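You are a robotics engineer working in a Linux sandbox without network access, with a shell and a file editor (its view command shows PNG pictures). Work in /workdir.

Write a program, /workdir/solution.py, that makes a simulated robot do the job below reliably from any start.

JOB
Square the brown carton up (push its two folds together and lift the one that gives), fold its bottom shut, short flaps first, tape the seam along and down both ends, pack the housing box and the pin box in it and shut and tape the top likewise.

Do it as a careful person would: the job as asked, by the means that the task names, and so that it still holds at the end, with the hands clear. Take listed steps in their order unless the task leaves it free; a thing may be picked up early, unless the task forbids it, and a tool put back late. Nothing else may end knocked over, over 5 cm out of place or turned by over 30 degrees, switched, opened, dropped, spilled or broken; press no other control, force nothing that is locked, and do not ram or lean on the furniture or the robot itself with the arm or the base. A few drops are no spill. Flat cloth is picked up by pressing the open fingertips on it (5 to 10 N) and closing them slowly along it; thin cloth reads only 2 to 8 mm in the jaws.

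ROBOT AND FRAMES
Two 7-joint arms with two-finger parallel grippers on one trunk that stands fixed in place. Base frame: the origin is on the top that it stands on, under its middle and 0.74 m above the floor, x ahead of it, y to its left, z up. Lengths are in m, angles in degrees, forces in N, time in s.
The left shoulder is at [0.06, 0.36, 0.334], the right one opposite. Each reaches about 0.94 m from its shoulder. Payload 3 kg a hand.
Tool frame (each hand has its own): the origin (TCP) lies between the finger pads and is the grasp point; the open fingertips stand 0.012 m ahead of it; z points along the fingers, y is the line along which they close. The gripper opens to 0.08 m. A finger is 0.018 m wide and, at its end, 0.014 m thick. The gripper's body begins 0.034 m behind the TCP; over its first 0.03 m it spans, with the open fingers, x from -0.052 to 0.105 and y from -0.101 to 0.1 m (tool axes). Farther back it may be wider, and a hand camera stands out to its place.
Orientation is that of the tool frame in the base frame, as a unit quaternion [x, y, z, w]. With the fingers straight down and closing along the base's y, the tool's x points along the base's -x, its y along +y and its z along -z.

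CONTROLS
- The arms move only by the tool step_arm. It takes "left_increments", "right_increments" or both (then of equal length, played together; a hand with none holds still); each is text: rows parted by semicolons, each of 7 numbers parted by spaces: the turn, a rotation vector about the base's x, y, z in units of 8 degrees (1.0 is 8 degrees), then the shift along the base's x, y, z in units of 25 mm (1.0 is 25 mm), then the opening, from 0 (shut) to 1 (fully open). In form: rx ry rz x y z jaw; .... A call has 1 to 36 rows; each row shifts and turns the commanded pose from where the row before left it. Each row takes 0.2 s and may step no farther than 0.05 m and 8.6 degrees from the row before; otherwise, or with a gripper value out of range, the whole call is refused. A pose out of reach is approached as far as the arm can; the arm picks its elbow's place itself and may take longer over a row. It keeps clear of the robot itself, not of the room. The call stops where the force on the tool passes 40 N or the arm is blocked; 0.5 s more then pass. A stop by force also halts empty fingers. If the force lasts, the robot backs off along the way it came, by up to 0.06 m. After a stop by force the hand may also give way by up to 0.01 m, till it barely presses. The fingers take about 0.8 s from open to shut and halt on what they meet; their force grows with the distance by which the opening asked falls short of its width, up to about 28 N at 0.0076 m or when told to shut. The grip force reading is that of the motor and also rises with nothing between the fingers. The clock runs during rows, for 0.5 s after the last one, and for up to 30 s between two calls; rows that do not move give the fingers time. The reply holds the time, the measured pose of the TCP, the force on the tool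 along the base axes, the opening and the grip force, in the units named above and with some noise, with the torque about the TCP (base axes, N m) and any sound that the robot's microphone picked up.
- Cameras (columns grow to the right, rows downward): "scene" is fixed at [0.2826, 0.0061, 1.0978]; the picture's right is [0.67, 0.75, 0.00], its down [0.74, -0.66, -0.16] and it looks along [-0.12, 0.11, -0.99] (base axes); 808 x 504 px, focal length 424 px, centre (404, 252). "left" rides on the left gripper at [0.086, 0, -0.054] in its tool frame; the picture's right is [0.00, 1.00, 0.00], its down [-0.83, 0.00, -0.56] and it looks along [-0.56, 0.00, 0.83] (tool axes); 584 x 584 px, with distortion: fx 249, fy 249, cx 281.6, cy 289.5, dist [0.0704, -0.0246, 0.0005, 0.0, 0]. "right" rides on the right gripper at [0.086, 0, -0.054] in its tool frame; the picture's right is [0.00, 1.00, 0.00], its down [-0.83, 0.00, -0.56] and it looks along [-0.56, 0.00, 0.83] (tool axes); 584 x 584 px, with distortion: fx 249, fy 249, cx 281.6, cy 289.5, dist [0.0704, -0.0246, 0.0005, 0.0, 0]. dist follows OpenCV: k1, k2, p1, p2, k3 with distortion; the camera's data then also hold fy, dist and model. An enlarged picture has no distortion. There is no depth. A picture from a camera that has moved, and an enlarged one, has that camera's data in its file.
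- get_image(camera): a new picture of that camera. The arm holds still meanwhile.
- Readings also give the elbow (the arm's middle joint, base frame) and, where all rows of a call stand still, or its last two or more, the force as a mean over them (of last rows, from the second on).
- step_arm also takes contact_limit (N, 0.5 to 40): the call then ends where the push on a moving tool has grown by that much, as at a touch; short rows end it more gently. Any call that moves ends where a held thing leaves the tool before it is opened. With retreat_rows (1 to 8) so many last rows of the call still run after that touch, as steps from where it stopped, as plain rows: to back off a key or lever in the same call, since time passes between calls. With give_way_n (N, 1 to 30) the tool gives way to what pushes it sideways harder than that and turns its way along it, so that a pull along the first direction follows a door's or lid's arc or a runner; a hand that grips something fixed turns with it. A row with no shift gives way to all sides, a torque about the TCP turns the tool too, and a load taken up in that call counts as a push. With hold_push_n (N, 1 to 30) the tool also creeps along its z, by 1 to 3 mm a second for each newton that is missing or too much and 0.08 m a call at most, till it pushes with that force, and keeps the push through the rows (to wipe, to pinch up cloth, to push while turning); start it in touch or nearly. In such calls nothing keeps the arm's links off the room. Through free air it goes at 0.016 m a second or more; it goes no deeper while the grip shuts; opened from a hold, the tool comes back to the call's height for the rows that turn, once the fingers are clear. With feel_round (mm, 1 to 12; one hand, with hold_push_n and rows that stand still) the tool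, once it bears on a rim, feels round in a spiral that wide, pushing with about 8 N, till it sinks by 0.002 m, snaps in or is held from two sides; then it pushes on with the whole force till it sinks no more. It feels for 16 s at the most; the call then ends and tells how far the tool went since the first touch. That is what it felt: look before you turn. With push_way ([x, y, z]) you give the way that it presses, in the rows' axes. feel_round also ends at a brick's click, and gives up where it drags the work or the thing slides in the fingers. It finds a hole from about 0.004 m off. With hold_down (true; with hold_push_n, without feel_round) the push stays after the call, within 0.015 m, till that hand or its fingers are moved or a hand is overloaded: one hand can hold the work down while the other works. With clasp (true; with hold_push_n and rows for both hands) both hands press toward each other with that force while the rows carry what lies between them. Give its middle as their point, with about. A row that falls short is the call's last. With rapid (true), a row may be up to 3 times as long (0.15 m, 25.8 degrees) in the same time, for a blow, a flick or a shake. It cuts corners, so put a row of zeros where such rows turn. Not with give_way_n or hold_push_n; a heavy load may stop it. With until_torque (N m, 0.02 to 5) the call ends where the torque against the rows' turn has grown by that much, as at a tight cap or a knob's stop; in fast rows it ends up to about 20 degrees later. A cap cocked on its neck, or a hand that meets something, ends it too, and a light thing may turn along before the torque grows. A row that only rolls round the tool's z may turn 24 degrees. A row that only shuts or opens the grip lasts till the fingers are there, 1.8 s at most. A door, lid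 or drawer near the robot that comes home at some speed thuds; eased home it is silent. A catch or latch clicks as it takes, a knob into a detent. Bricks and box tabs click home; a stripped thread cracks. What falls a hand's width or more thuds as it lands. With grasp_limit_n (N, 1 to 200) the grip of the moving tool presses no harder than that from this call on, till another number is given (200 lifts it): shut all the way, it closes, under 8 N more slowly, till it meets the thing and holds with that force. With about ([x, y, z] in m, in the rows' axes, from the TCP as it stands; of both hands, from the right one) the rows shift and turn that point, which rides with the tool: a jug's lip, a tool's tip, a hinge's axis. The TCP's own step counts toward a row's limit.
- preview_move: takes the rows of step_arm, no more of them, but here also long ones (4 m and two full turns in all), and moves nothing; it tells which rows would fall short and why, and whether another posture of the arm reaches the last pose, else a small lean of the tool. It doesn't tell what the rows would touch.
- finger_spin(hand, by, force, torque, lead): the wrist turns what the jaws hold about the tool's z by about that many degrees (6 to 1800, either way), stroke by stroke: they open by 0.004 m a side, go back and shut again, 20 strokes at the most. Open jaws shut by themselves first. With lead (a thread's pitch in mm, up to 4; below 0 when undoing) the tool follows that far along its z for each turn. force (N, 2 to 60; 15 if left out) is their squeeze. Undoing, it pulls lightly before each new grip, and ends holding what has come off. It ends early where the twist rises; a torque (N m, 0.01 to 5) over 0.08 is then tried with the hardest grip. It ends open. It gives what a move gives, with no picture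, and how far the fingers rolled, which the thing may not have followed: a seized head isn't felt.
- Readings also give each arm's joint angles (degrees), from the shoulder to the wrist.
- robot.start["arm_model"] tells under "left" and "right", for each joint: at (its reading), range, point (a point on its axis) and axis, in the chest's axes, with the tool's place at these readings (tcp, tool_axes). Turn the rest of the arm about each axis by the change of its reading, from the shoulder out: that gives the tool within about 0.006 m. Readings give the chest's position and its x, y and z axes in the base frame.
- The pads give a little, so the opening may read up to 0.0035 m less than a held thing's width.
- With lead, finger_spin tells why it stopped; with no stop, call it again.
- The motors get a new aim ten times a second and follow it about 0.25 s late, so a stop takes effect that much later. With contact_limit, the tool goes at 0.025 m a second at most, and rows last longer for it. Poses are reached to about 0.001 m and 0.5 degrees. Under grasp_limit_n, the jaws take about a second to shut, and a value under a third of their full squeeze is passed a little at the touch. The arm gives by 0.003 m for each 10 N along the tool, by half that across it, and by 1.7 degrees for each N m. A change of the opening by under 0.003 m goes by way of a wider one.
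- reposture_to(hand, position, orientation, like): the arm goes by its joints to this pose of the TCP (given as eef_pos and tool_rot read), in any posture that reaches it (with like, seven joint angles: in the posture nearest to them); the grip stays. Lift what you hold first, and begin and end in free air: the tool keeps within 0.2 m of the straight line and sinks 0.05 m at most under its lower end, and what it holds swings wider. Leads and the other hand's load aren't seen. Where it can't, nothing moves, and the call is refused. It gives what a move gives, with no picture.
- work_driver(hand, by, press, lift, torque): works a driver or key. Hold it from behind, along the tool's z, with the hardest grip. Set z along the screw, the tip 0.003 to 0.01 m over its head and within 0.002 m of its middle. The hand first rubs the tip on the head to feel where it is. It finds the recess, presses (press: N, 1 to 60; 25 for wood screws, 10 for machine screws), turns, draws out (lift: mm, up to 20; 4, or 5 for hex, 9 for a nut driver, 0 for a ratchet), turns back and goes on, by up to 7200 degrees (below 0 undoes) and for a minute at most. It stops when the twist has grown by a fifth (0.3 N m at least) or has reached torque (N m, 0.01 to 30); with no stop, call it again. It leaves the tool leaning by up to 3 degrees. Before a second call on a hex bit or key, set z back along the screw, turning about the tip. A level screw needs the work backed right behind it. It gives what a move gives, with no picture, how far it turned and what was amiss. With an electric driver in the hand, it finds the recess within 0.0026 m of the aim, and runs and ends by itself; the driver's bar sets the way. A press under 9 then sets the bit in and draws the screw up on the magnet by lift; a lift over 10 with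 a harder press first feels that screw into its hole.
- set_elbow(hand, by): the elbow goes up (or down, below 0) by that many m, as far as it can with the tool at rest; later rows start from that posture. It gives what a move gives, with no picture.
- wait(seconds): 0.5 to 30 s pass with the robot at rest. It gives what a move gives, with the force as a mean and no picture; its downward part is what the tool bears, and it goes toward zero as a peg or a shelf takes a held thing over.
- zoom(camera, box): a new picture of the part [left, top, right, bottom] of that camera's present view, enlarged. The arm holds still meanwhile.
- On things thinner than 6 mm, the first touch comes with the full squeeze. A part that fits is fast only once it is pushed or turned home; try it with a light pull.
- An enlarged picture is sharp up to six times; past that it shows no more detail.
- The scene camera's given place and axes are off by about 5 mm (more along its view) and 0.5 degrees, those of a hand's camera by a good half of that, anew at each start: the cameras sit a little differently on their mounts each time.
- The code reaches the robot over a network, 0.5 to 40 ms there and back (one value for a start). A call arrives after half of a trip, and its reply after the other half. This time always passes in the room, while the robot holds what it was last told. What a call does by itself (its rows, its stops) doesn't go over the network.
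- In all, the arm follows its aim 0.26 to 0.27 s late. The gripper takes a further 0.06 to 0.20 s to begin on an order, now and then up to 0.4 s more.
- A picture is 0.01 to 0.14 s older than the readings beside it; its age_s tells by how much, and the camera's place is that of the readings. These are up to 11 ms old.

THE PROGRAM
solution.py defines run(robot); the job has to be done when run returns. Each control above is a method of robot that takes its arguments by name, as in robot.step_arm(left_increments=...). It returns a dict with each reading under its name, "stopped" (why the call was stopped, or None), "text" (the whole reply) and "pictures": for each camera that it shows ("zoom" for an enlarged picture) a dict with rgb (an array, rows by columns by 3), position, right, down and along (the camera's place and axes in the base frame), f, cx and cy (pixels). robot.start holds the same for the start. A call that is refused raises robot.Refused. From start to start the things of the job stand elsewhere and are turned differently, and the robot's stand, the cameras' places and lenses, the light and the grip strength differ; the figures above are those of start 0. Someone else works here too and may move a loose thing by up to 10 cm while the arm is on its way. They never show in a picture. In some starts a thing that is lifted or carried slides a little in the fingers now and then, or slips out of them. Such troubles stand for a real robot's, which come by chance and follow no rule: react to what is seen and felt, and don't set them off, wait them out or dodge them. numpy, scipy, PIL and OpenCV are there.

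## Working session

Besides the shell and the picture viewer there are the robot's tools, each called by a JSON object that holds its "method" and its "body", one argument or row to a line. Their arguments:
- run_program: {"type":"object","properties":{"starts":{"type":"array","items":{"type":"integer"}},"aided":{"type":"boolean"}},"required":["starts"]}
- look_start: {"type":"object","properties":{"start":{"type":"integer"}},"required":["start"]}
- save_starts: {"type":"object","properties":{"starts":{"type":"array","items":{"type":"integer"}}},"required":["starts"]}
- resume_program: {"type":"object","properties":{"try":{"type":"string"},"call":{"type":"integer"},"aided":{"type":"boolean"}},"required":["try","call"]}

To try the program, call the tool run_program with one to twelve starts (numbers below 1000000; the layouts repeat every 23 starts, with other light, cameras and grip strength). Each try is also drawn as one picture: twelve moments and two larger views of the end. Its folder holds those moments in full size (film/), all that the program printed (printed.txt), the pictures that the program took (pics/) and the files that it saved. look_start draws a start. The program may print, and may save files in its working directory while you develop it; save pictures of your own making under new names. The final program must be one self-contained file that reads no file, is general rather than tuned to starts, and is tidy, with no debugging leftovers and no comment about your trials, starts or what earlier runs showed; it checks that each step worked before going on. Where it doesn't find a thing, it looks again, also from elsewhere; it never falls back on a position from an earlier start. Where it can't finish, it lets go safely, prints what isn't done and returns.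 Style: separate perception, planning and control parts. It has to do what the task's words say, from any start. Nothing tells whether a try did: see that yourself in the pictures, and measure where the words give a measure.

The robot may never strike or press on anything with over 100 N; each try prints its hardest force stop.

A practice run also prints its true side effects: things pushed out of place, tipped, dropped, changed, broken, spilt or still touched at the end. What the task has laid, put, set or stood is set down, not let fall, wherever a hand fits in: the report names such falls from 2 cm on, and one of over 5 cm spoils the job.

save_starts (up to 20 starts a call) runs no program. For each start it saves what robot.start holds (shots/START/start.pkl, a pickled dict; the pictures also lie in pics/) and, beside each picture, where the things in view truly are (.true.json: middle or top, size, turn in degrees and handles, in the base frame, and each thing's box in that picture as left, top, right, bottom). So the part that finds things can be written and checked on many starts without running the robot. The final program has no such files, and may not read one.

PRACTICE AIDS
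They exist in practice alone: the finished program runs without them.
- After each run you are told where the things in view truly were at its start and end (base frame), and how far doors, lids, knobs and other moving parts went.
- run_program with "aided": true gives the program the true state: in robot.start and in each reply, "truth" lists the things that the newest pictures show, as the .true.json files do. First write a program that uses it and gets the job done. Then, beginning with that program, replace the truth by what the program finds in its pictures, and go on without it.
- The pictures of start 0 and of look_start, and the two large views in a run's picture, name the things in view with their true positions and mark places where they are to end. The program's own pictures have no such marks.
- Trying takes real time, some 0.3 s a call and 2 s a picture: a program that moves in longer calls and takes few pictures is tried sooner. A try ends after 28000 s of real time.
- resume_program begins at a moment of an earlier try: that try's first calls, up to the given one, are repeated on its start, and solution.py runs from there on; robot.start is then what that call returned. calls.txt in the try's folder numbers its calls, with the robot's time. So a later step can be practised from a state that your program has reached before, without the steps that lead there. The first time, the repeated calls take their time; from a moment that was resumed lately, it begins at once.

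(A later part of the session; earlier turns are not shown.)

```bash
cd /workdir; (sh dev/d2.sh 1 15 > /tmp/dry_plain.txt 2>&1; LIE=-1 sh dev/d2.sh 1 15 > /tmp/dry_flip.txt 2>&1) > /dev/null 2>&1 & 
sed -n 1,330p src/h_job.py
```

```text
# ======================================================================================
# The job: its steps
# ======================================================================================

WORK_X = 0.2                             # the carton is worked on here, between the arms and clear of the post
ASIDE = {"housing box": (0.25, 0.268), "pin box": (0.265, 0.367)}      # on the side away from the gun
TAPING_PLACES = ((0.2, 0.05, 2), (0.19, 0.05, -2.5), (0.18, 0.024, -2.2))     # x, y toward the gun's side, and yaw
OVERBEND = 136                           # the walls keep square once they have been this far
PINCH = 0.011                            # the jaws' aim as they crease a short flap
HOLD = 11                                # N with which the free hand holds the carton for the tape
TEAR = 0.17                              # tape that is drawn out this far parts


class Job:
    """Each step begins from what the bench knows, so it can be taken up again after a trouble."""

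    def __init__(self, robot):
        self.rig = Rig(robot)
        self.room, self.bench = self.rig.room, Bench(self.rig)
        self.gun_home = None             # where the gun belongs, while it is away from there
        self.gun_room = 0.4              # the least score of a grip at which the gun is not slid to a better place
        self.packed = set()              # the boxes in the carton

    @property
    def side(self):
        return self.bench.side

    @property
    def carton(self):
        return self.bench.carton

    @property
    def lie(self):
        return self.bench.lie

    def steps(self):
        return [("look the table over", self.survey),
                ("set the boxes aside", self.park_boxes),
                ("square the carton up", self.square_up),
                ("stand it bottom up", self.stand_up),
                ("fold the bottom's short flaps", self.fold_short_flaps),
                ("fold the bottom's long flaps", self.fold_long_flaps),
                ("tape the bottom", self.tape),
                ("turn the carton upright", self.turn_upright),
                ("pack the boxes", self.pack_boxes),
                ("fold the top's short flaps", self.fold_short_flaps),
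                ("fold the top's long flaps", self.fold_long_flaps),
                ("tape the top", self.tape)]

    def do(self):
        steps = self.steps()
        while steps and self.attempt(*steps[0]):
            del steps[0]
        with suppress(Trouble):
            self.rig.rest(LEFT, RIGHT)
        print("Not done: " + "; ".join(name for name, _ in steps) + "." if steps else "The carton is packed and taped.")

    def attempt(self, name, step):
        for _ in range(8):
            try:
                step()
                return True
            except Trouble as trouble:
                print(f"While trying to {name}: {trouble}.")
                self.let_go()
        return False

    def let_go(self):
        """Opens the hands a little and lifts them clear. The tape gun is put back first."""
        rig = self.rig
        self.bench.gun_fell |= self.gun_home is not None
        if self.holds_gun():
            with suppress(Trouble):
                self.break_off()
        free = [-self.side] if self.holds_gun() else list(ARM_NAME)
        for arm in free:
            self.room.loads[arm] = NO_LOAD
            with suppress(Trouble):
                if rig.opening(arm) > 0.004:
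                    rig.set_jaws({arm: min(max(rig.opening(arm) + 0.012, 0.06), JAW_SPAN)})
                if rig.tool(arm)[2, 3] < 0.3:
                    rig.shift(arm, Z * min(0.32 - rig.tool(arm)[2, 3], 0.18), stride=0.01, exact=False)
        for arm in free:
            with suppress(Trouble):
                rig.rest(arm)

    def survey(self):
        self.rig.go({arm: [raised(self.rig.tool(arm), max(0.48 - self.rig.tool(arm)[2, 3], 0))] for arm in ARM_NAME},
                    stride=0.04, exact=False)
        self.rig.rest(LEFT, RIGHT)
        self.bench.survey()
        for arm in (-self.side, self.side):
            if arm not in self.rig.corrections:
                self.bench.true_camera(arm)

    def drag(self, arm, way, force=6, reach=0.02):
        """Follows a drag way with the fingertips pressed on the thing."""
        rig = self.rig
        if rig.go({arm: [way[0], raised(way[1], 0.012)]}, stride=0.01, contact_limit=10) or not rig.feel(arm, -Z * reach):
            raise Trouble("the fingertips did not find what they were to drag")
        rig.bear(arm, -Z, force)
        rig.bear(arm, -Z, force, way[1:-1], rest=1, stride=0.01, swing=2.5)
        rig.shift(arm, way[-1][:3, 3] - way[-2][:3, 3])

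    # ---- the boxes

    def aside(self, name):
        return mirrored(flat_pose(*ASIDE[name], 0), -self.side)

    def astray(self, name):
        return np.linalg.norm(difference(self.bench.frames[name], self.aside(name))[0])

    def park_boxes(self):
        for name in sorted(BOX_SIZE, key=lambda name: -self.bench.frames[name][0, 3]):
            if self.astray(name) > 0.01:
                self.carry_box(name, self.aside(name), 0.045)

    def keep_boxes_aside(self):
        """Makes sure of the room beside the carton before the hands work low down there."""
        self.bench.find_boxes(-self.side, np.mean([self.aside(name)[:2, 3] for name in BOX_SIZE], 0))
        for name in [*BOX_SIZE] * 2:
            if self.astray(name) > 0.025:
                self.slide_box(name, self.aside(name))
        self.rig.rest(self.side)

    def pack_boxes(self):
        bench = self.bench
        for name in sorted(set(BOX_SIZE) - self.packed, key=lambda name: bench.sizes[name][2]):
            floor = max([BOARD] + [bench.top(box) for box in self.packed if abs(bench.in_carton(box)[1]) < 0.025])
            for _ in range(3):
                if bench.find_packed(name, floor):
                    break
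                self.rig.rest(-self.side)
                self.carry_box(name, raised(self.carton.frame, floor), self.carton.middle + OPEN_END + 0.015, narrow=True)
            else:
                raise Trouble(f"the {name} does not lie in the carton")
            self.packed.add(name)

    def reach_box(self, name, goal, height, narrow):
        """Brings the hand over a box and returns the way to carry it. Where the hand has no room, room is made first."""
        bench, arm, touch = self.bench, self.side, (name, "table") + (CARTON, *self.packed) * narrow

        def grip_ways(frame):
            return [way for way in box_ways(frame, bench.sizes[name], goal, height, narrow)
                    if best_score(self.room, arm, [way[:2]], (name, "table")) > 0]

        for _ in range(5):
            if best_score(self.room, arm, grip_ways(bench.frames[name]), touch) > 0.08:
                self.rig.set_jaws({arm: JAW_SPAN - 0.004})
                if way := bench.approach(arm, name, grip_ways, touch):
                    return way
            elif narrow:
                box = max(set(BOX_SIZE) - self.packed, key=self.astray)
                self.slide_box(box, self.aside(box))
            else:
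                self.slide_box(name, flat_pose(WORK_X, np.clip(bench.frames[name][1, 3], -0.15, 0.15), 0))
        raise Trouble(f"the {name} is out of reach")

    def slide_box(self, name, place):
        def ways(frame):
            return slide_ways(frame, bench.sizes[name], place)

        bench, arm, touch = self.bench, self.side, (name, "table")
        self.rig.rest(-arm)
        if best_score(self.room, arm, ways(bench.frames[name]), touch) > 0 and (way := bench.approach(arm, name, ways, touch)):
            self.rig.set_jaws({arm: 0})
            self.drag(arm, way)
            bench.put(name, moved(bench.frames[name], way[-2][:3, 3] - way[1][:3, 3]))

    def carry_box(self, name, goal, height, narrow=False):
        rig, arm = self.rig, self.side
        above, pick, lifted, over, put, away = self.reach_box(name, goal, height, narrow)
        width = self.bench.sizes[name][1]
        rig.go({arm: [above]}, rest=3)
        if rig.go({arm: [pick]}, stride=0.005, contact_limit=6):
            raise Trouble(f"a finger met something beside the {name}")
        rig.set_jaws({arm: 0}, rest=6)
        if abs(rig.opening(arm) + 0.002 - width) > 0.005:
            raise Trouble(f"the fingers missed the {name}")
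        try:
            self.set_down(arm, [lifted, over], put, max([0] + [self.bench.top(box) - goal[2, 3] for box in self.packed]))
        except Blocked:
            self.set_down(arm, [raised(rig.tool(arm), lifted[2, 3] - rig.tool(arm)[2, 3]), lifted], pick)
            raise
        rig.set_jaws({arm: width + 0.01})
        self.bench.put(name, goal)
        rig.go({arm: [raised(put, 0.03), away]}, stride=0.012)

    def set_down(self, arm, way, end, clutter=0):
        """Takes what the hand holds along a way, and lowers it till it stands: at the end, or on `clutter` that high."""
        self.rig.go({arm: [*way, raised(end, clutter + HOVER)]}, stride=0.015)
        if not self.rig.feel(arm, -Z * (clutter + HOVER + 0.012)):
            raise Blocked("a held thing found no ground")

    # ---- squaring up

    def square_up(self):
        self.keep_boxes_aside()
        if self.bench.tube is None or self.bench.find_tube() < 25:
            self.draw_flat_carton()
        if self.bench.opening < 78:
            self.raise_walls(self.bench.opening)
            self.rig.rest(self.side)
            self.bench.find_tube()
        if abs(self.bench.opening - 90) > 12:
            raise Trouble("the carton does not stay square")

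    def draw_flat_carton(self):
        side, arm, bench = self.side, -self.side, self.bench
        goal, to_tube = flat_pose(WORK_X + 0.005, side * (WIDTH / 2 - 0.055), 0), pose(-Y * side * WIDTH / 2)
        frame = bench.look_at(arm, CARTON) if bench.tube is None else bench.tube @ np.linalg.inv(to_tube)
        for tries in range(5):
            if steps_between(frame, goal, 0.008 + 0.002 * tries, 2 + tries / 2) == 1:
                return bench.put_tube(frame @ to_tube, 2)
            if steps_between(frame, goal, 0.045, 35) == 1:
                self.align_flat_carton([frame, goal])
            else:
                frames = [frame, flat_pose(WORK_X, 0.6 * frame[1, 3] + 0.4 * goal[1, 3], 0), goal]
                presses = [press_pose(x, -side * y, 3 * BOARD, yaw)
                           for x in (0, 0.05) for y in (0.05, 0.11) for yaw in range(0, 360, 90)]
                way = self.rig.begin(arm, [drag_way(press, frames) for press in presses], (CARTON, "table"))
                self.rig.set_jaws({arm: JAW_SPAN})
                self.drag(arm, way)
            bench.put(CARTON, goal)
            frame = bench.look_at(arm, CARTON)
        raise Trouble("the flat carton does not come to the middle")

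    def align_flat_carton(self, frames):
        """One hand can draw the flat carton along, but it takes two to turn it."""
        rig = self.rig
        ways = rig.begin_both({arm: align_ways(arm, self.side, frames) for arm in ARM_NAME}, (CARTON, "table"))
        rig.set_jaws(dict.fromkeys(ARM_NAME, 0))
        rig.go({arm: [raised(way[1], 0.012)] for arm, way in ways.items()}, stride=0.01, contact_limit=10)
        if not all(rig.feel(arm, -Z * 0.024, force=5) for arm in ARM_NAME):
            raise Trouble("the fingertips did not find the flat carton")
        rig.play({arm: [raised(way[1], 0.002), *way[1:]] for arm, way in ways.items()}, stride=0.006)
        rig.rest(self.side)

    def raise_walls(self, first):
        """Pushes the two folds together and lifts the one that gives, from an opening to past square."""
        rig, side = self.rig, self.side
        tube = moved(self.bench.tube, -side * slid(first))

        def ways(*stations):
            return {arm: [tube @ mirrored(hand(*station), side) for station in stations]
                    for arm, hand in ((-side, stop_pose), (side, lift_pose))}

        openings = [first] + [opening for opening in (5, 10, 20, *range(30, 70, 5), 70, 80, 93) if opening > first]
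        plan = ways((first, -0.015), *((opening, 0) for opening in openings))
        plan[side] += ways((110, 0), (OVERBEND, 0))[side]
        rig.begin_both({arm: [[raised(way[0], 0.05), *way]] for arm, way in plan.items()}, (CARTON, "table"))
        rig.set_jaws({-side: 0.06, side: 0})
        if rig.go({arm: way[:1] for arm, way in plan.items()}, stride=0.005, contact_limit=8):
            raise Trouble("a hand came down on the carton")
        squeeze, needed = 0.002, 21 if first < 25 else 2
        rig.go(ways((first, squeeze)), stride=0.004, rest=3)
        while (force := side * rig.force(side)[1]) < needed:
            if squeeze > 0.016:
                raise Trouble("the hands found no carton between them")
            step = np.clip((needed + 3 - force) / 5000, 0.0005, 0.003)
            rig.play(ways((first, squeeze), (first, squeeze + step)), rest=3)
            squeeze += step
        eased = np.diff(np.interp(openings, (5, 10, 20, 30, 40, 50), (0, 0.0005, 0.002, 0.004, 0.004, 0.002)))
        for start, end, ease in zip(openings, openings[1:], eased):
            step = np.clip((8 - force) / 2500, -0.002, 0.002) * (start >= 30) - ease
            rig.play(ways((start, squeeze), (end, squeeze + step)), stride=0.005, rest=3)
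            squeeze, force = squeeze + step, side * rig.force(side)[1]
            if end == 30 and force > 25:
                raise Trouble("the fold does not give")
        self.bench.put_tube(moved(tube, side * slid(90)), 90)
        rig.bear(side, rig.tool(side)[:3, 2], 20, rest=14, hold_down=True)      # till the hand's body lies on the upper wall
        if rig.tool(side)[2, 3] < WIDTH - 0.02:
            raise Trouble("the fold slipped off the fingertips")
        rig.go({-side: [moved(rig.tool(-side), -side * Y * 0.01), moved(rig.tool(-side), -side * Y * 0.035 + Z * 0.02)]}, stride=0.005)
        rig.rest(-side)
        arc = ways(*((opening, 0) for opening in np.linspace(93, OVERBEND, 7)))[side]
        rig.bear(side, -Z, 20, arc[:3], rest=1, stride=0.005)
        rig.bear(side, -Z, 12, arc[2:], rest=45, stride=0.005)
        rig.play({side: [arc[-1], *(raised(tool, 0.008) for tool in arc[::-1]), raised(arc[0], 0.05)]}, stride=0.004)

    # ---- turning it over

    def clasp(self, stations):
        """Takes the carton between the fingertips through stations (centre, roll, lean, lean_to)."""
        rig = self.rig

        def off(arm, station):
            return raised(clasp_pose(arm, *station, gap=0.016), 0.012)

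        ways = {arm: [clasp_pose(arm, *station) for station in stations] for arm in ARM_NAME}
        self.keep_boxes_aside()
        rig.set_jaws(dict.fromkeys(ARM_NAME, 0))
        rig.begin_both({arm: [[off(arm, stations[0]), *way, off(arm, stations[-1])]] for arm, way in ways.items()}, (CARTON,))
        closing = {arm: [clasp_pose(arm, *stations[0], gap=gap) for gap in (0.008, 0.002)] for arm in ARM_NAME}
        if all(rig.go(closing, stride=0.004, contact_limit=15) for _ in range(2)):      # a swinging elbow can feign one touch
            raise Trouble("a hand met something beside the carton")
        rig.go({arm: [] for arm in ARM_NAME}, rest=10, clasp=True, hold_push_n=10)
        span = [left[1, 3] - right[1, 3] for left, right in ((rig.tool(LEFT), rig.tool(RIGHT)), (ways[LEFT][0], ways[RIGHT][0]))]
        if abs(span[0] - span[1]) > 0.012:
            raise Trouble("the hands found no carton between them")
        rig.play(ways, stride=0.01, clasp=True, hold_push_n=10)
        rig.go({arm: [moved(rig.tool(arm), arm * Y * 0.008), moved(rig.tool(arm), arm * Y * 0.018 + Z * 0.012)]
                for arm in ARM_NAME}, stride=0.004)

    def stand_up(self):
        if not self.carton:
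            start, air, end = raised(self.bench.tube, WIDTH / 2 + BOARD), pose((0.235, 0, 0.19)), pose((WORK_X, 0, OPEN_END))
            roll = 97 * self.side
            try:
                self.clasp([(start, 0, 26, 8), (raised(start, 0.03), 0, 26, 8)]
                           + [(air, part, 26, 8) for part in np.linspace(0, roll, 11)]
                           + [(raised(end, 0.02), roll, 26, 8), (end, roll, 26, 8)])
            except Trouble:
                self.let_go()
                self.bench.find_tube()
                raise
            self.bench.put_carton(Carton(WORK_X, 0, 0, OPEN_END))
        self.bench.find_carton()

    def shift_carton(self, goal, slack=1):
        """Slides the standing carton to a place, with light fingertips on its long flaps. These give, so the hand turns too far."""
        rig, arm = self.rig, -self.side
        for tries in range(6):
            carton, near = self.carton, slack + tries / 3
            if steps_between(carton.frame, goal, 0.004 * near, 1.5 * near) == 1:
                return
            above = 0.045 * cos(carton.bends["+x"]) / sin(carton.bends["+x"])
            presses = [press_pose(0, 0, carton.top + above, yaw) for yaw in (0, 180)]
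            frames = [carton.frame, goal @ flat_pose(0, 0, np.clip(2 * (yaw_of(goal) - carton.yaw), -5 - tries, 5 + tries)), goal]
            way = rig.begin(arm, [drag_way(press, frames) for press in presses], (CARTON,))
```

```bash
cd /workdir; sed -n 330,621p src/h_job.py
```

```text
            way = rig.begin(arm, [drag_way(press, frames) for press in presses], (CARTON,))
            rig.set_jaws({arm: JAW_SPAN})
            self.drag(arm, way, force=5, reach=0.02 + above)
            self.bench.put_carton(replace(carton, x=goal[0, 3], y=goal[1, 3], yaw=yaw_of(goal)))
            self.bench.find_carton()
        raise Trouble("the carton does not come to its place")

    def turn_upright(self):
        below = 0.019
        if self.carton.middle > UPRIGHT_MIDDLE:
            self.bench.find_carton()
            self.shift_carton(flat_pose(WORK_X, 0, 0))
            start, air = raised(self.carton.frame, self.carton.middle - below), pose((0.235, 0, 0.18))
            end = pose((WORK_X, 0, SHUT_END + 0.0015 + below))
            self.clasp([(start, 176, 27, 9), (raised(start, 0.025), 176, 27, 9)]
                       + [(air, roll, 27, 9) for roll in np.linspace(176, -18, 21)]
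                       + [(raised(end, 0.03), -18, 27, 20), (end, -18, 27, 20)])
            self.bench.put_carton(Carton(WORK_X, 0, 0, UPRIGHT_MIDDLE))
        self.bench.find_carton()

    # ---- the flaps

    def fold_short_flaps(self):
        """Each is folded by the arm from the other side, which has more room there."""
        for arm in (-self.side, self.side):
            flap = "+y" if arm == RIGHT else "-y"
            if self.carton.bends[flap] < 80:
                self.bench.find_carton([flap], arm)
                if self.carton.bends[flap] < FOLDED:
                    self.fold_flap(arm, flap)
                self.crease_flap(arm, flap)

    def fold_long_flaps(self):
        self.fold_short_flaps()
        self.bench.find_carton(LONG_FLAPS)
        for flap in LONG_FLAPS:
            if self.carton.bends[flap] < FOLDED:
                self.fold_flap(-self.side, flap)

    def fold_flap(self, arm, flap):
        """Leads a flap down to level by its edge. It springs half way back."""
        rig, bends = self.rig, np.linspace(self.carton.bends[flap], 90, 19)
        ways = [[raised(way[0], 0.03), *way] for way in edge_ways(self.carton, flap, bends)]
        _, first, *arc = rig.begin(arm, ways, (CARTON,))
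        rig.set_jaws({arm: 0})
        rig.go({arm: [raised(first, 0.006)]}, stride=0.01)
        if not rig.feel(arm, -Z * 0.013, force=2, stride=0.001):
            raise Trouble("the fingertips missed a flap's edge")
        presses = np.interp(bends, (10, 30, 50), (0.003, 0.0018, 0.0008))      # a steep flap follows only by friction
        pressed, *arc = [raised(tool, rig.tool(arm)[2, 3] - first[2, 3] - press) for tool, press in zip([first, *arc], presses)]
        rig.go({arm: [pressed]}, stride=0.002)
        if rig.play({arm: [pressed, *arc]}, stride=0.004, rest=3, contact_limit=25):
            if flap in LONG_FLAPS:
                self.bench.put_carton(replace(self.carton, bends={**self.carton.bends, **dict.fromkeys(SHORT_FLAPS, 75)}))
            raise Trouble("a flap is in the way of another")
        rig.go({arm: [*arc[:6:-2], raised(arc[7], 0.05)]}, stride=0.008)
        self.bench.put_carton(replace(self.carton, bends={**self.carton.bends, flap: SPRUNG}))
        self.bench.find_carton([flap], arm)
        if self.carton.bends[flap] < FOLDED:
            raise Trouble("a flap did not follow the fingertips")

    def crease_flap(self, arm, flap):
        """Pinches a short flap against its wall, so that it stays down by itself."""
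        rig = self.rig
        way = rig.begin(arm, [[raised(way[0], 0.04), *way] for way in crease_ways(self.carton, flap)], (CARTON,))
        rig.set_jaws({arm: CREASE_JAWS})
        if rig.go({arm: way}, stride=0.005, contact_limit=20) and rig.tool(arm)[2, 3] > way[-3][2, 3]:
            raise Trouble("a finger met the carton's rim")
        spring = rig.force(arm)[2]
        for jaws, rest in ((0.05, 3), (0.03, 3), (PINCH, 4), (PINCH, 8), (0.03, 2), (0.05, 2), (CREASE_JAWS, 2)):
            with suppress(Slipped):      # the flap glides along the finger that bends it
                rig.set_jaws({arm: jaws}, rest)
            spring = max(spring, rig.force(arm)[2])
        rig.go({arm: [way[-3], way[-5], raised(way[-5], 0.1)]}, stride=0.008)
        if spring < 1.3:
            raise Trouble("a short flap escaped the pinch")
        self.bench.put_carton(replace(self.carton, bends={**self.carton.bends, flap: CREASED}))

    # ---- the tape

    def tape(self):
        if self.gun_home is not None:
            self.take_gun()
            self.return_gun()
        self.bench.find_carton(LONG_FLAPS)
        least = min(self.carton.bends[flap] for flap in LONG_FLAPS)
        if least > 80 and self.bench.taped():
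            return
        if least < FOLDED:
            self.fold_long_flaps()
        plan = self.bring_to_tape()
        self.hold_shut(plan.holder)
        self.take_gun()
        if plan.lie != self.lie:
            raise Trouble("the tape gun lies on its other side")
        self.run_tape(plan)
        self.return_gun()
        if not self.bench.taped():
            raise Trouble("the tape does not lie along the seam and down both ends")

    def bring_to_tape(self):
        """Slides the carton to where the arms have most room to tape it, and returns the plan for that."""
        def rating(place):
            plans = [plan_taping(self.room, self.side, replace(place, yaw=place.yaw + by), self.lie) for by in (-1.2, 1.2)]
            return min(plan.score if plan else -1 for plan in plans)

        self.rig.rest(self.side)
        goal = max((replace(self.carton, x=x, y=y * self.side, yaw=yaw * self.lie, shear=0) for x, y, yaw in TAPING_PLACES), key=rating)
        for slack in (1, 0.4):
            self.shift_carton(goal.frame, slack)
            plan = plan_taping(self.room, self.side, self.carton, self.lie)
            if plan and plan.score > 0:
                return plan
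        raise Trouble("the arms have no room to tape")

    def hold_shut(self, option):
        """The free hand shuts the long flaps and keeps them so. Its fingers close as the flaps' edges near each other."""
        rig, arm = self.rig, -self.side
        _, above, *way = option.way
        rig.travel(arm, option.path[0])
        rig.set_jaws({arm: JAW_SPAN})
        rig.go({arm: [above]}, stride=0.01)
        for tool, (aside, _) in zip(way, hold_spots()):
            rig.jaws[arm] = min(2 * aside / abs(tool[:3, 1] @ self.carton.frame[:3, 0]), JAW_SPAN)
            with suppress(Slipped):
                rig.go({arm: [raised(tool, 0.002)]}, stride=0.003, rest=0, contact_limit=30)
        rig.bear(arm, -Z, HOLD, rest=16, hold_down=True)
        if not -0.008 < rig.tool(arm)[2, 3] - way[-1][2, 3] < 0.003:
            raise Trouble("the long flaps do not shut")

    def back_up(self, way):
        """The free hand presses on the shut carton, so that the gun cannot take that along."""
        rig, arm = self.rig, -self.side
        rig.set_jaws({arm: 0.05})
        rig.go({arm: [raised(way[-1], 0.015)]}, stride=0.01)
        if not rig.feel(arm, -Z * 0.025):
            raise Trouble("the fingertips did not find the carton")
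        rig.bear(arm, -Z, HOLD, rest=12, hold_down=True)

    def release(self, way):
        self.rig.go({-self.side: [raised(way[-1], 0.012), way[0]]}, stride=0.008, exact=False)
        self.rig.rest(-self.side)

    def run_tape(self, plan):
        """Rolls the gun up one end, along the seam and down the other end, and tips it to cut."""
        rig, arm = self.rig, self.side
        legs, along = tape_legs(self.carton, self.lie), self.lie * self.carton.frame[:3, 1]
        push = np.interp(rig.grip(arm), (20, 34), (6, 8.5))      # in a weak grip, a full push twists the gun

        def roll(leg, direction, settle=12, **manner):
            rig.bear(arm, direction, push, rest=settle)
            rig.bear(arm, direction, push, legs[leg], **{"rest": 1, "stride": 0.003, "swing": 2, **manner})

        @contextmanager
        def unrolling(rips):
            before = len(rig.sounds)
            yield
            if len(rig.sounds) < before + rips or "snap" in rig.sounds[before:]:
                raise Trouble("the tape does not come off the roll as it should")

        rig.travel(arm, plan.gun.path[0])
        rig.go({arm: legs["near"]}, stride=0.005)
        with unrolling(2):
            self.meet_wall(-along)
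            roll("up", -along)
        with unrolling(1):
            rig.play({arm: legs["over"]}, stride=0.003)
            roll("lock", -Z)
        self.bench.put_carton(self.carton.shut)
        self.release(plan.holder.way)
        with unrolling(6):
            roll("along", -Z, stride=0.004)
        rig.travel(-arm, plan.backstop.path[0])
        self.back_up(plan.backstop.way)
        roll("end", -Z)
        rig.play({arm: legs["round"]}, stride=0.003)
        legs = self.tack()
        roll("down", along, settle=2, stride=0.002)
        roll("cut", along, rest=6, swing=1.5)
        if self.tape_runs():
            raise Trouble("the tape was not cut")
        rig.play({arm: legs["away"]}, stride=0.005)
        with suppress(Blocked):
            self.release(plan.backstop.way)

    def tack(self):
        """Presses the roller on the last wall till the tape takes, and returns the legs that lead on from there.

        A weak grip lets the gun twist before that. The hand makes up for it as far as its arm has room.
        """
        rig, arm, along = self.rig, self.side, self.lie * self.carton.frame[:3, 1]
        spare = next((twist for twist in range(15, 4, -1)
                      if rig.onward(arm, [tape_legs(self.carton, self.lie, twist + 1)["down"]], (CARTON,))), 4)
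        runs = [tape_legs(self.carton, self.lie, twist, LAST_SLOPE - max(twist - spare, 0)) for twist in range(19)]
        heard, taken = len(rig.sounds), 0
        self.meet_wall(along)
        for before, legs in zip(runs, runs[1:]):
            rig.play({arm: [before["down"][0], legs["down"][0]]}, rest=2)
            taken += "rip" in rig.sounds[heard:]
            if taken > 3 or -rig.force(arm) @ along > 5.5:
                break
        return legs

    def meet_wall(self, direction):
        if not self.rig.feel(self.side, direction * 0.025):
            raise Trouble("the roller found no wall")

    def tape_runs(self):
        """Whether tape joins the gun to the carton: it rips as it comes off the roll, and snaps as it parts."""
        return self.rig.sounds[-1:] == ["rip"]

    def break_off(self):
        """Draws the gun away till its tape parts, while the free hand holds the carton, and puts it back."""
        rig, arm, carton = self.rig, self.side, self.carton
        roller = carry_points(np.linalg.inv(carton.frame) @ rig.tool(arm), in_hand(ROLLER, self.lie))
        outward = np.sign(roller[1]) * Y
        if np.all(np.abs(roller) < (WIDTH / 2, LENGTH / 2 + 0.05, carton.top + 0.04)):
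            rig.shift(arm, outward * 0.012 + Z * 0.012, stride=0.004, exact=False)
        if self.tape_runs():
            with suppress(Trouble):
                if rig.tool(-arm)[2, 3] > carton.top + 0.04:
                    self.back_up(rig.begin(-arm, backstop_ways(carton, self.lie) + hold_ways(carton, self.lie), (CARTON,)))
                rig.bear(-arm, -Z, HOLD, hold_down=True)
            pulls = [[moved(rig.tool(arm), TEAR * pull / np.linalg.norm(pull))] for pull in (Z + X, Z, Z + outward, Z + X + outward)]
            rig.go({arm: rig.onward(arm, pulls, (CARTON,)) or pulls[0]}, stride=0.005, exact=False)
        if rig.tool(-arm)[2, 3] < carton.top + 0.06:
            rig.shift(-arm, Z * 0.07, stride=0.006, exact=False)
        rig.rest(-arm)
        self.return_gun(hanging=True)

    def holds_gun(self):
        return self.gun_home is not None and GUN not in self.room.blocks and 0.012 < self.rig.opening(self.side) < 0.045

    def free_gun(self):
        """Looks at the gun, and slides it a little if it lies too near the arm's foot to be gripped."""
        def score(frame):
            return best_score(self.room, arm, [gun_way(frame, self.lie)], touch)

        rig, arm, touch = self.rig, self.side, (GUN, "table")
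        for _ in range(3):
            frame = self.bench.look_at(arm, GUN)
            if score(frame) > self.gun_room:
                return frame
            self.gun_room, outward = 0.12, np.r_[frame[:2, 3] - (SHOULDER[0], -arm * SHOULDER[1]), 0]
            spots = {by: moved(frame, outward / np.linalg.norm(outward) * by) for by in (0.015, 0.022, 0.029, 0.04, 0.06, 0.09)}
            spot = next((spot for by, spot in spots.items() if score(spot) > (0.6 if by < 0.025 else 0.3)), None)
            if spot is None:
                continue
            presses = [press_pose(ROLL[0], ROLL[1] * self.lie, 2 * GUN_HALF_THICKNESS, yaw, lean, X)
                       for yaw in (0, 90, 180) for lean in (15, 35)]
            way = rig.begin(arm, [drag_way(press, [frame, spot], 0.03) for press in presses], touch)
            rig.set_jaws({arm: 0})
            self.drag(arm, way, force=8)
            self.bench.put(GUN, spot)
        raise Trouble("the tape gun is out of reach")

    def take_gun(self):
        if self.holds_gun():
            return
        rig, arm, frame = self.rig, self.side, self.free_gun()
        above, pick = rig.begin(arm, [gun_way(frame, self.lie)], (GUN, "table"))
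        rig.jaws[arm] = 0.06
        rig.go({arm: [above]}, rest=4)
        if rig.go({arm: [raised(pick, 0.005)]}, stride=0.005, contact_limit=6):
            raise Trouble("a finger met something beside the tape gun's handle")
        if not rig.feel(arm, -Z * 0.013, force=3, stride=0.001):
            raise Trouble("the hand did not come down on the tape gun's handle")
        rig.set_jaws({arm: 0}, rest=8)
        if not 0.017 < rig.opening(arm) < 0.025:
            raise Trouble("the fingers missed the tape gun's handle")
        if self.gun_home is None:
            self.gun_home = frame
        self.room.blocks.pop(GUN)
        self.room.loads[arm] = gun_load(self.lie)
        rig.go({arm: [above]}, stride=0.01, exact=False)

    def return_gun(self, hanging=False):
        """Lays the gun in its place. If it may be `hanging` from the fingers, its nose is trailed out on the table."""
        rig, arm = self.rig, self.side
        above, home = gun_way(self.gun_home, self.lie)
        ways = [[moved(above, self.gun_home[:3, 0] * ahead + Z * 0.22), above, home] for ahead in (0.08, 0.04)] if hanging else [[above, home]]
        self.set_down(arm, rig.begin(arm, ways, ("table",))[1:-1], home, 0.03 * hanging)
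        rig.set_jaws({arm: 0.06}, rest=6)
        self.room.loads[arm] = NO_LOAD
        self.bench.put(GUN, self.gun_home)
        self.gun_home = None
        rig.shift(arm, Z * 0.05)
        rig.rest(arm)


def run(robot):
    Job(robot).do()
```

```bash
cd /workdir; cat src/f_control.py src/g_bench.py
```

```text
# ======================================================================================
# Control
# ======================================================================================

class Rig:
    """The robot's controls in terms of poses. It keeps the arms of its room up to date."""

    def __init__(self, robot):
        self.robot, self.readings, self.sounds = robot, {}, []
        self.room = Room({})
        self._note(robot.start)
        self.jaws = dict.fromkeys(ARM_NAME, JAW_SPAN)
        self.corrections = {}            # of the hands' cameras

    def _note(self, reply):
        self.readings.update(reply)
        self.room.joints.update({arm: np.array(self._read(arm, "joint angles")) for arm in ARM_NAME})
        for line in reply.get("text", "").splitlines():
            if line.startswith("heard"):
                self.sounds += re.findall("rip|snap", line)
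        return reply

    def _read(self, arm, name):
        return self.readings[f"{ARM_NAME[arm]}_{name}"]

    def _judge(self, reply, exact=True):
        """Whether a call has ended at a touch that was asked for. Other stops are troubles."""
        stop = self._note(reply)["stopped"]
        if stop and "held thing left" in stop:
            raise Slipped("a thing slipped out of the fingers")
        if stop and "as much as was asked" not in stop:
            raise Blocked(stop)
        if exact and "out of reach" in reply["text"]:
            raise Blocked("an arm fell short of its aim")
        return bool(stop)

    def tool(self, arm):
        return pose(self._read(arm, "eef_pos"), Rotation.from_quat(self._read(arm, "tool_rot")).as_matrix())

    def force(self, arm):
        return np.array(self._read(arm, "contact_force"))

    def opening(self, arm):
        return self._read(arm, "opening")

    def grip(self, arm):
        return self._read(arm, "grasp_force")

    def view(self, arm=None):
        """A new view from a hand's camera, or from the scene camera."""
        camera = ARM_NAME.get(arm, "scene")
        picture = self._note(self.robot.get_image(camera=camera))["pictures"][camera]
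        return View(picture, self.room.blockers(arm), self.corrections.get(arm, pose()))

    def play(self, ways, stride=0.02, swing=5, rest=1, exact=True, **manner):
        """Shifts and turns each hand as its way does, from wherever it is aimed now."""
        rows = {arm: [] for arm in ways}
        for leg in range(max(map(len, ways.values())) - 1):
            ends = {arm: [way[min(leg + i, len(way) - 1)] for i in (0, 1)] for arm, way in ways.items()}
            count = max(steps_between(*pair, stride, swing) for pair in ends.values())
            for arm, pair in ends.items():
                shift, spin = difference(*pair)
                rows[arm] += [np.r_[spin / 8, shift / 0.025] / count] * count
        for arm in ways:
            rows[arm] = [" ".join(f"{value:.5f}" for value in (*row, self.jaws[arm] / JAW_SPAN))
                         for row in rows[arm] + [np.zeros(6)] * rest]
        for first in range(0, max(map(len, rows.values())), 36):
            increments = {f"{ARM_NAME[arm]}_increments": "; ".join(rows[arm][first:first + 36]) for arm in ways}
            try:
                if self._judge(self.robot.step_arm(**increments, **manner), exact):
                    return True
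            except self.robot.Refused as refusal:
                raise Blocked(f"a move was refused: {refusal}") from refusal
        return False

    def go(self, ways, **manner):
        """Leads each hand from where it is through the poses of its way."""
        return self.play({arm: [self.tool(arm), *way] for arm, way in ways.items()}, **manner)

    def shift(self, arm, by, **manner):
        return self.go({arm: [moved(self.tool(arm), by)]}, **manner)

    def feel(self, arm, by, force=2.5, stride=0.002):
        """Creeps along a shift till the tool touches something; tells whether it has."""
        return self.shift(arm, by, stride=stride, contact_limit=force)

    def bear(self, arm, direction, force, way=None, rest=8, **manner):
        """Pushes in a direction with a steady force, at rest or along a way."""
        self.play({arm: way or [self.tool(arm)]}, rest=rest, hold_push_n=force,
                  push_way=[float(value) for value in direction], **manner)

    def set_jaws(self, jaws, rest=4):
        self.jaws.update(jaws)
        self.go({arm: [] for arm in jaws}, rest=rest)

    def travel(self, arm, goal):
        """Takes an arm to a posture, round whatever is in the way."""
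        for attempt in range(10):
            for corner in route(self.room, arm, goal, seed=attempt) or ():
                if not self._swing(arm, corner, 20 if attempt else 55):
                    break
            there = steps_between(self.tool(arm), tool_pose(arm, goal), 0.02, 5) == 1
            if np.abs(self.room.joints[arm] - goal).max() < (25 if there else 12):
                return
        raise Blocked(f"the {ARM_NAME[arm]} arm found no way")

    def _swing(self, arm, goal, most):
        """A straight joint move in pieces; tells whether the arm has kept to it.

        Where a piece is refused, the tool alone is led a little on.
        """
        start = self.room.joints[arm]
        for joints in np.linspace(start, goal, int(np.ceil((np.abs(goal - start).max() - 0.3) / most)) + 1)[1:]:
            tool = tool_pose(arm, joints)
            try:
                self._judge(self.robot.reposture_to(
                    hand=ARM_NAME[arm], position=tool[:3, 3].tolist(), like=joints.tolist(),
                    orientation=Rotation.from_matrix(tool[:3, :3]).as_quat().tolist()))
            except self.robot.Refused:
                line = np.linspace(self.room.joints[arm], joints, 6)[1:]
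                self.go({arm: [tool_pose(arm, q) for q in line if np.abs(q - self.room.joints[arm]).max() <= 20]}, exact=False)
                return False
            if np.abs(self.room.joints[arm] - joints).max() > 20:
                return False
        return True

    def begin(self, arm, ways, touch=()):
        """Takes an arm to the beginning of the best of the ways, and returns that way."""
        found = [option for way in ways for option in options(self.room, arm, way, touch)]
        for option in ranked(self.room, arm, found)[:4]:
            if route(self.room, arm, option.path[0]):
                self.travel(arm, option.path[0])
                return option.way
        raise Blocked(f"the {ARM_NAME[arm]} arm cannot get at it")

    def onward(self, arm, ways, touch):
        """The best of the ways for an arm to go on from where it is, or None."""
        here, starts = self.tool(arm), self.room.joints[arm][None]
        found = ranked(self.room, arm, [option for way in ways for option in options(self.room, arm, [here, *way], touch, starts)])
        return found[0].way[1:] if found else None

    def begin_both(self, ways, touch):
        """Likewise for both arms, each with its own list of ways."""
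        pair = paired(self.room, ways, touch)
        if not pair:
            raise Blocked("the arms cannot both get at it")
        self.rest(list(pair)[1])
        for arm, option in pair.items():
            self.travel(arm, option.path[0])
        return {arm: option.way for arm, option in pair.items()}

    def rest(self, *arms):
        for arm in arms:
            self.travel(arm, REST)
# ======================================================================================
# The job: keeping track of the things
# ======================================================================================

GUN_EXTENT = cuboid((-0.154, -0.048, 0), (0.154, 0.078, 2 * GUN_HALF_THICKNESS))
FLAT_EXTENT = cuboid((-OPEN_END, -(LENGTH + WIDTH) / 2, 0), (OPEN_END, (LENGTH + WIDTH) / 2, 3 * BOARD))
OUTLOOKS = ((0, 0), (0, 0.11), (0.1, 0.11), (-0.1, 0.11))      # aside and higher: where to look for the carton from


class Bench:
    """Knows where the things are, and looks for them."""

    def __init__(self, rig):
        self.rig, self.room = rig, rig.room
        self.frames = {}                 # of the boxes, the gun and the flat carton
        self.sizes = dict(BOX_SIZE)      # as each box lies
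        self.lie = 1                     # of the gun
        self.gun_fell = False            # since then, it may lie on either side
        self.side = None                 # of the fold that gives; the tape gun lies there too
        self.tube, self.opening = None, 0.0
        self.carton = None

    def put(self, name, frame):
        extents = {GUN: GUN_EXTENT * (1, self.lie, 1), CARTON: FLAT_EXTENT}
        extent = extents[name] if name in extents else box_shape(self.sizes[name])[0]
        self.frames[name] = frame
        self.room.blocks[name] = [Block.around(frame, extent)]

    def put_tube(self, frame, opening):
        self.tube, self.opening = frame, opening
        self.room.blocks[CARTON] = [Block.around(frame, tube_shape(opening, self.side)[0])]

    def put_carton(self, carton):
        self.carton = carton
        self.room.blocks[CARTON] = [Block.around(*board) for board in carton.boards()]

    def view_from(self, arm, tools):
        self.rig.begin(arm, [[tool] for tool in tools])
        return self.rig.view(arm)

    def view_over(self, arm, place, height, every=45):
        sides = [turn(Z, yaw) @ X for yaw in range(0, 360, every)]
        return self.view_from(arm, [hand_down(vec(*place[:2], height) + 0.02 * side, side) for side in sides])

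    def overviews(self, arm):
        """A view ahead, and one over the arm's own side of the table."""
        return [self.view_from(arm, [hand_down((0.32, arm * 0.13, 0.52), -X)]),
                self.view_from(arm, [hand_down((0.27, arm * 0.36, 0.48), X)])]

    # ---- what lies on the table

    def pick_out(self, name, views, floor=0.0):
        """Notes where a thing is if one of the views shows it well, and tells whether one does."""
        def best(find, *details):
            return max((find(view, *details) for view in views), key=lambda m: m.agreement * m.visible)

        if name in self.sizes:
            lies = [best(find_box, BOX_COLOUR[name], BOX_SIZE[name][order], floor) for order in ([0, 1, 2], [0, 2, 1], [1, 2, 0])]
            match = max(lies, key=lambda m: m.agreement * min(m.visible, 0.6) + 0.08 * (m.size[2] == self.sizes[name][2]))
        elif name == GUN:
            match = max((best(find_gun, lie) for lie in ((1, -1) if self.gun_fell else (1,))), key=lambda m: m.agreement * m.visible)
        else:
            match = best(find_flat_carton)
        if not match.good(0.6):
            return False
        if name in self.sizes:
            self.sizes[name] = match.size
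        elif name == GUN:
            self.lie = match.lie
        self.put(name, raised(flat_pose(*match.values), floor))
        return True

    def search(self, name):
        """Looks for a thing from place after place. A hand that holds something down stays there."""
        free = [arm for arm in ARM_NAME if self.rig.force(arm)[2] < 5]
        self.rig.rest(*free)
        if self.pick_out(name, [self.rig.view()]):
            return
        for arm in free:
            for place in ((0.2, 0), (0.25, arm * 0.3), (0.2, arm * 0.6), (0, arm * 0.6), (0.45, arm * 0.3), (0.4, arm * 0.6)):
                with suppress(Blocked):
                    if self.pick_out(name, [self.view_over(arm, place, 0.47)]):
                        return
            self.rig.rest(arm)
        raise Trouble(f"the {name} is nowhere to be seen")

    def survey(self):
        views = [view for arm in ARM_NAME for view in self.overviews(arm)]
        if leaflet := find_leaflet(views[::2]):
            frame, first, last = leaflet
            self.room.blocks["leaflet"] = [Block.around(frame, cuboid((-0.008, first, 0), (0.05, last, LEAFLET_HEIGHT)))]
        for name in (*BOX_SIZE, GUN, CARTON):
            if not self.pick_out(name, views):
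                self.search(name)
        self.side = LEFT if sum(giving_side(view, self.frames[CARTON]) for view in views) > 0 else RIGHT

    def true_camera(self, arm):
        """Looks at a box with the hand turned one way and the opposite way. The box lies half way between."""
        name = min(BOX_SIZE, key=lambda name: np.linalg.norm(self.frames[name][:2, 3] - (0.25, 0)))
        self.rig.rest(-arm)
        for _ in range(3):
            box, seen = self.frames[name][:3, 3], []
            places = [box + part * (vec(0.3, 0, 0) - box) for part in (0.3, 0.6)]
            ways = [[hand_down(place + Z * 0.3, turn(Z, yaw + by) @ (place - box)) for by in (-90, 0, 90)][::order]
                    for place in places for yaw in (0, 180) for order in (1, -1)]
            for part in np.array_split(self.rig.begin(arm, ways), [1]):
                self.rig.go({arm: part}, swing=8, rest=3)
                view = self.rig.view(arm)
                if not self.pick_out(name, [view]):
                    self.search(name)
                    break
                seen.append(self.frames[name][:3, 3])
            if len(seen) == 2 and np.linalg.norm(seen[1] - seen[0]) < 0.035:
                self.rig.corrections[arm] = camera_correction(view, seen[1], np.mean(seen, 0))
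                return
        raise Trouble(f"the {name} is not seen twice in one place")

    def look_at(self, arm, name):
        if not self.pick_out(name, [self.view_over(arm, self.frames[name][:2, 3] + (0.03, 0), 0.36)]):
            self.search(name)
        return self.frames[name]

    def find_boxes(self, arm, place):
        self.rig.rest(-arm)
        view = self.view_over(arm, place, 0.45)
        for name in BOX_SIZE:
            if not self.pick_out(name, [view]):
                self.search(name)

    def approach(self, arm, name, ways_for, touch):
        """Brings a hand over a thing, looks at it from there, and returns the way for where it is.

        There is no way (None) if it is not where it was thought to be.
        """
        self.rig.begin(arm, ways_for(self.frames[name]), touch)
        view = self.rig.view(arm)
        for neighbour in set(BOX_SIZE) - {name}:
            if self.frames[neighbour][2, 3] < BOARD / 2:
                self.pick_out(neighbour, [view])
        if not self.pick_out(name, [view], self.frames[name][2, 3]):
            hidden = steps_between(self.frames[name], self.look_at(arm, name), 0.01, 10) == 1
            return self.rig.begin(arm, ways_for(self.frames[name]), touch) if hidden else None
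        here = self.rig.tool(arm)
        return self.rig.onward(arm, [way for way in ways_for(self.frames[name]) if steps_between(here, way[0], 0.025, 12) == 1], touch)

    # ---- the carton

    def find_tube(self):
        """Looks at the carton on its long wall, and tells how far it is open."""
        arm, middle = -self.side, carry_points(self.tube, tube_shape(self.opening, self.side)[0].mean(0))
        for aside, higher in OUTLOOKS:
            tools = [hand_down((x, middle[1] + aside + y, 0.39 + higher), X) for x in (0.37, 0.39) for y in (0, arm * 0.04)]
            match = fit_tube(self.view_from(arm, tools), self.tube, self.side, self.opening)
            if match.good():
                self.put_tube(flat_pose(*match.values[:3]), match.values[3])
                return self.opening
        raise Trouble("the carton is not to be seen")

    def find_carton(self, doubts=(), arm=None):
        """Looks at the standing carton from above, and returns the view. Long flaps in doubt are not viewed edge on."""
        arm, every = arm or -self.side, 180 if set(doubts) & set(LONG_FLAPS) else 45
        self.rig.rest(-arm)
        for aside, higher in OUTLOOKS:
            view = self.view_over(arm, (self.carton.x, self.carton.y + aside), self.carton.middle + OPEN_END + 0.17 + higher, every)
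            carton, match = fit_carton(view, self.carton, doubts)
            if match.good():
                self.put_carton(carton)
                return view
        raise Trouble("the carton is not to be seen")

    def top(self, name):
        return self.frames[name][2, 3] + self.sizes[name][2]

    def in_carton(self, name):
        return carry_points(np.linalg.inv(self.carton.frame), self.frames[name][:3, 3])

    def find_packed(self, name, floor):
        """Looks for a box in the carton, and tells whether it is there."""
        match = find_box(self.find_carton(), BOX_COLOUR[name], self.sizes[name], floor)
        frame = raised(flat_pose(*match.values), floor)
        place = carry_points(np.linalg.inv(self.carton.frame), frame[:3, 3])
        inside = match.good(0.3, 0.4) and np.all(np.abs(place[:2]) < (WIDTH / 2 - 0.01, LENGTH / 2 - 0.01))
        if inside:
            self.put(name, frame)
        return inside

    def taped(self):
        """Whether tape lies along the whole seam and down both ends."""
        if not seam_taped(self.find_carton(), self.carton):
            return False
        for end in (self.side, -self.side):
            self.rig.rest(end)
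            tools = [self.carton.frame @ hand_down((x, end * 0.15, self.carton.top + 0.08), turn(Z, yaw) @ Y * end)
                     for x in (0, 0.04) for yaw in (0, 25, -25)]
            if not end_taped(self.view_from(-end, tools), self.carton, end):
                return False
        return True
```

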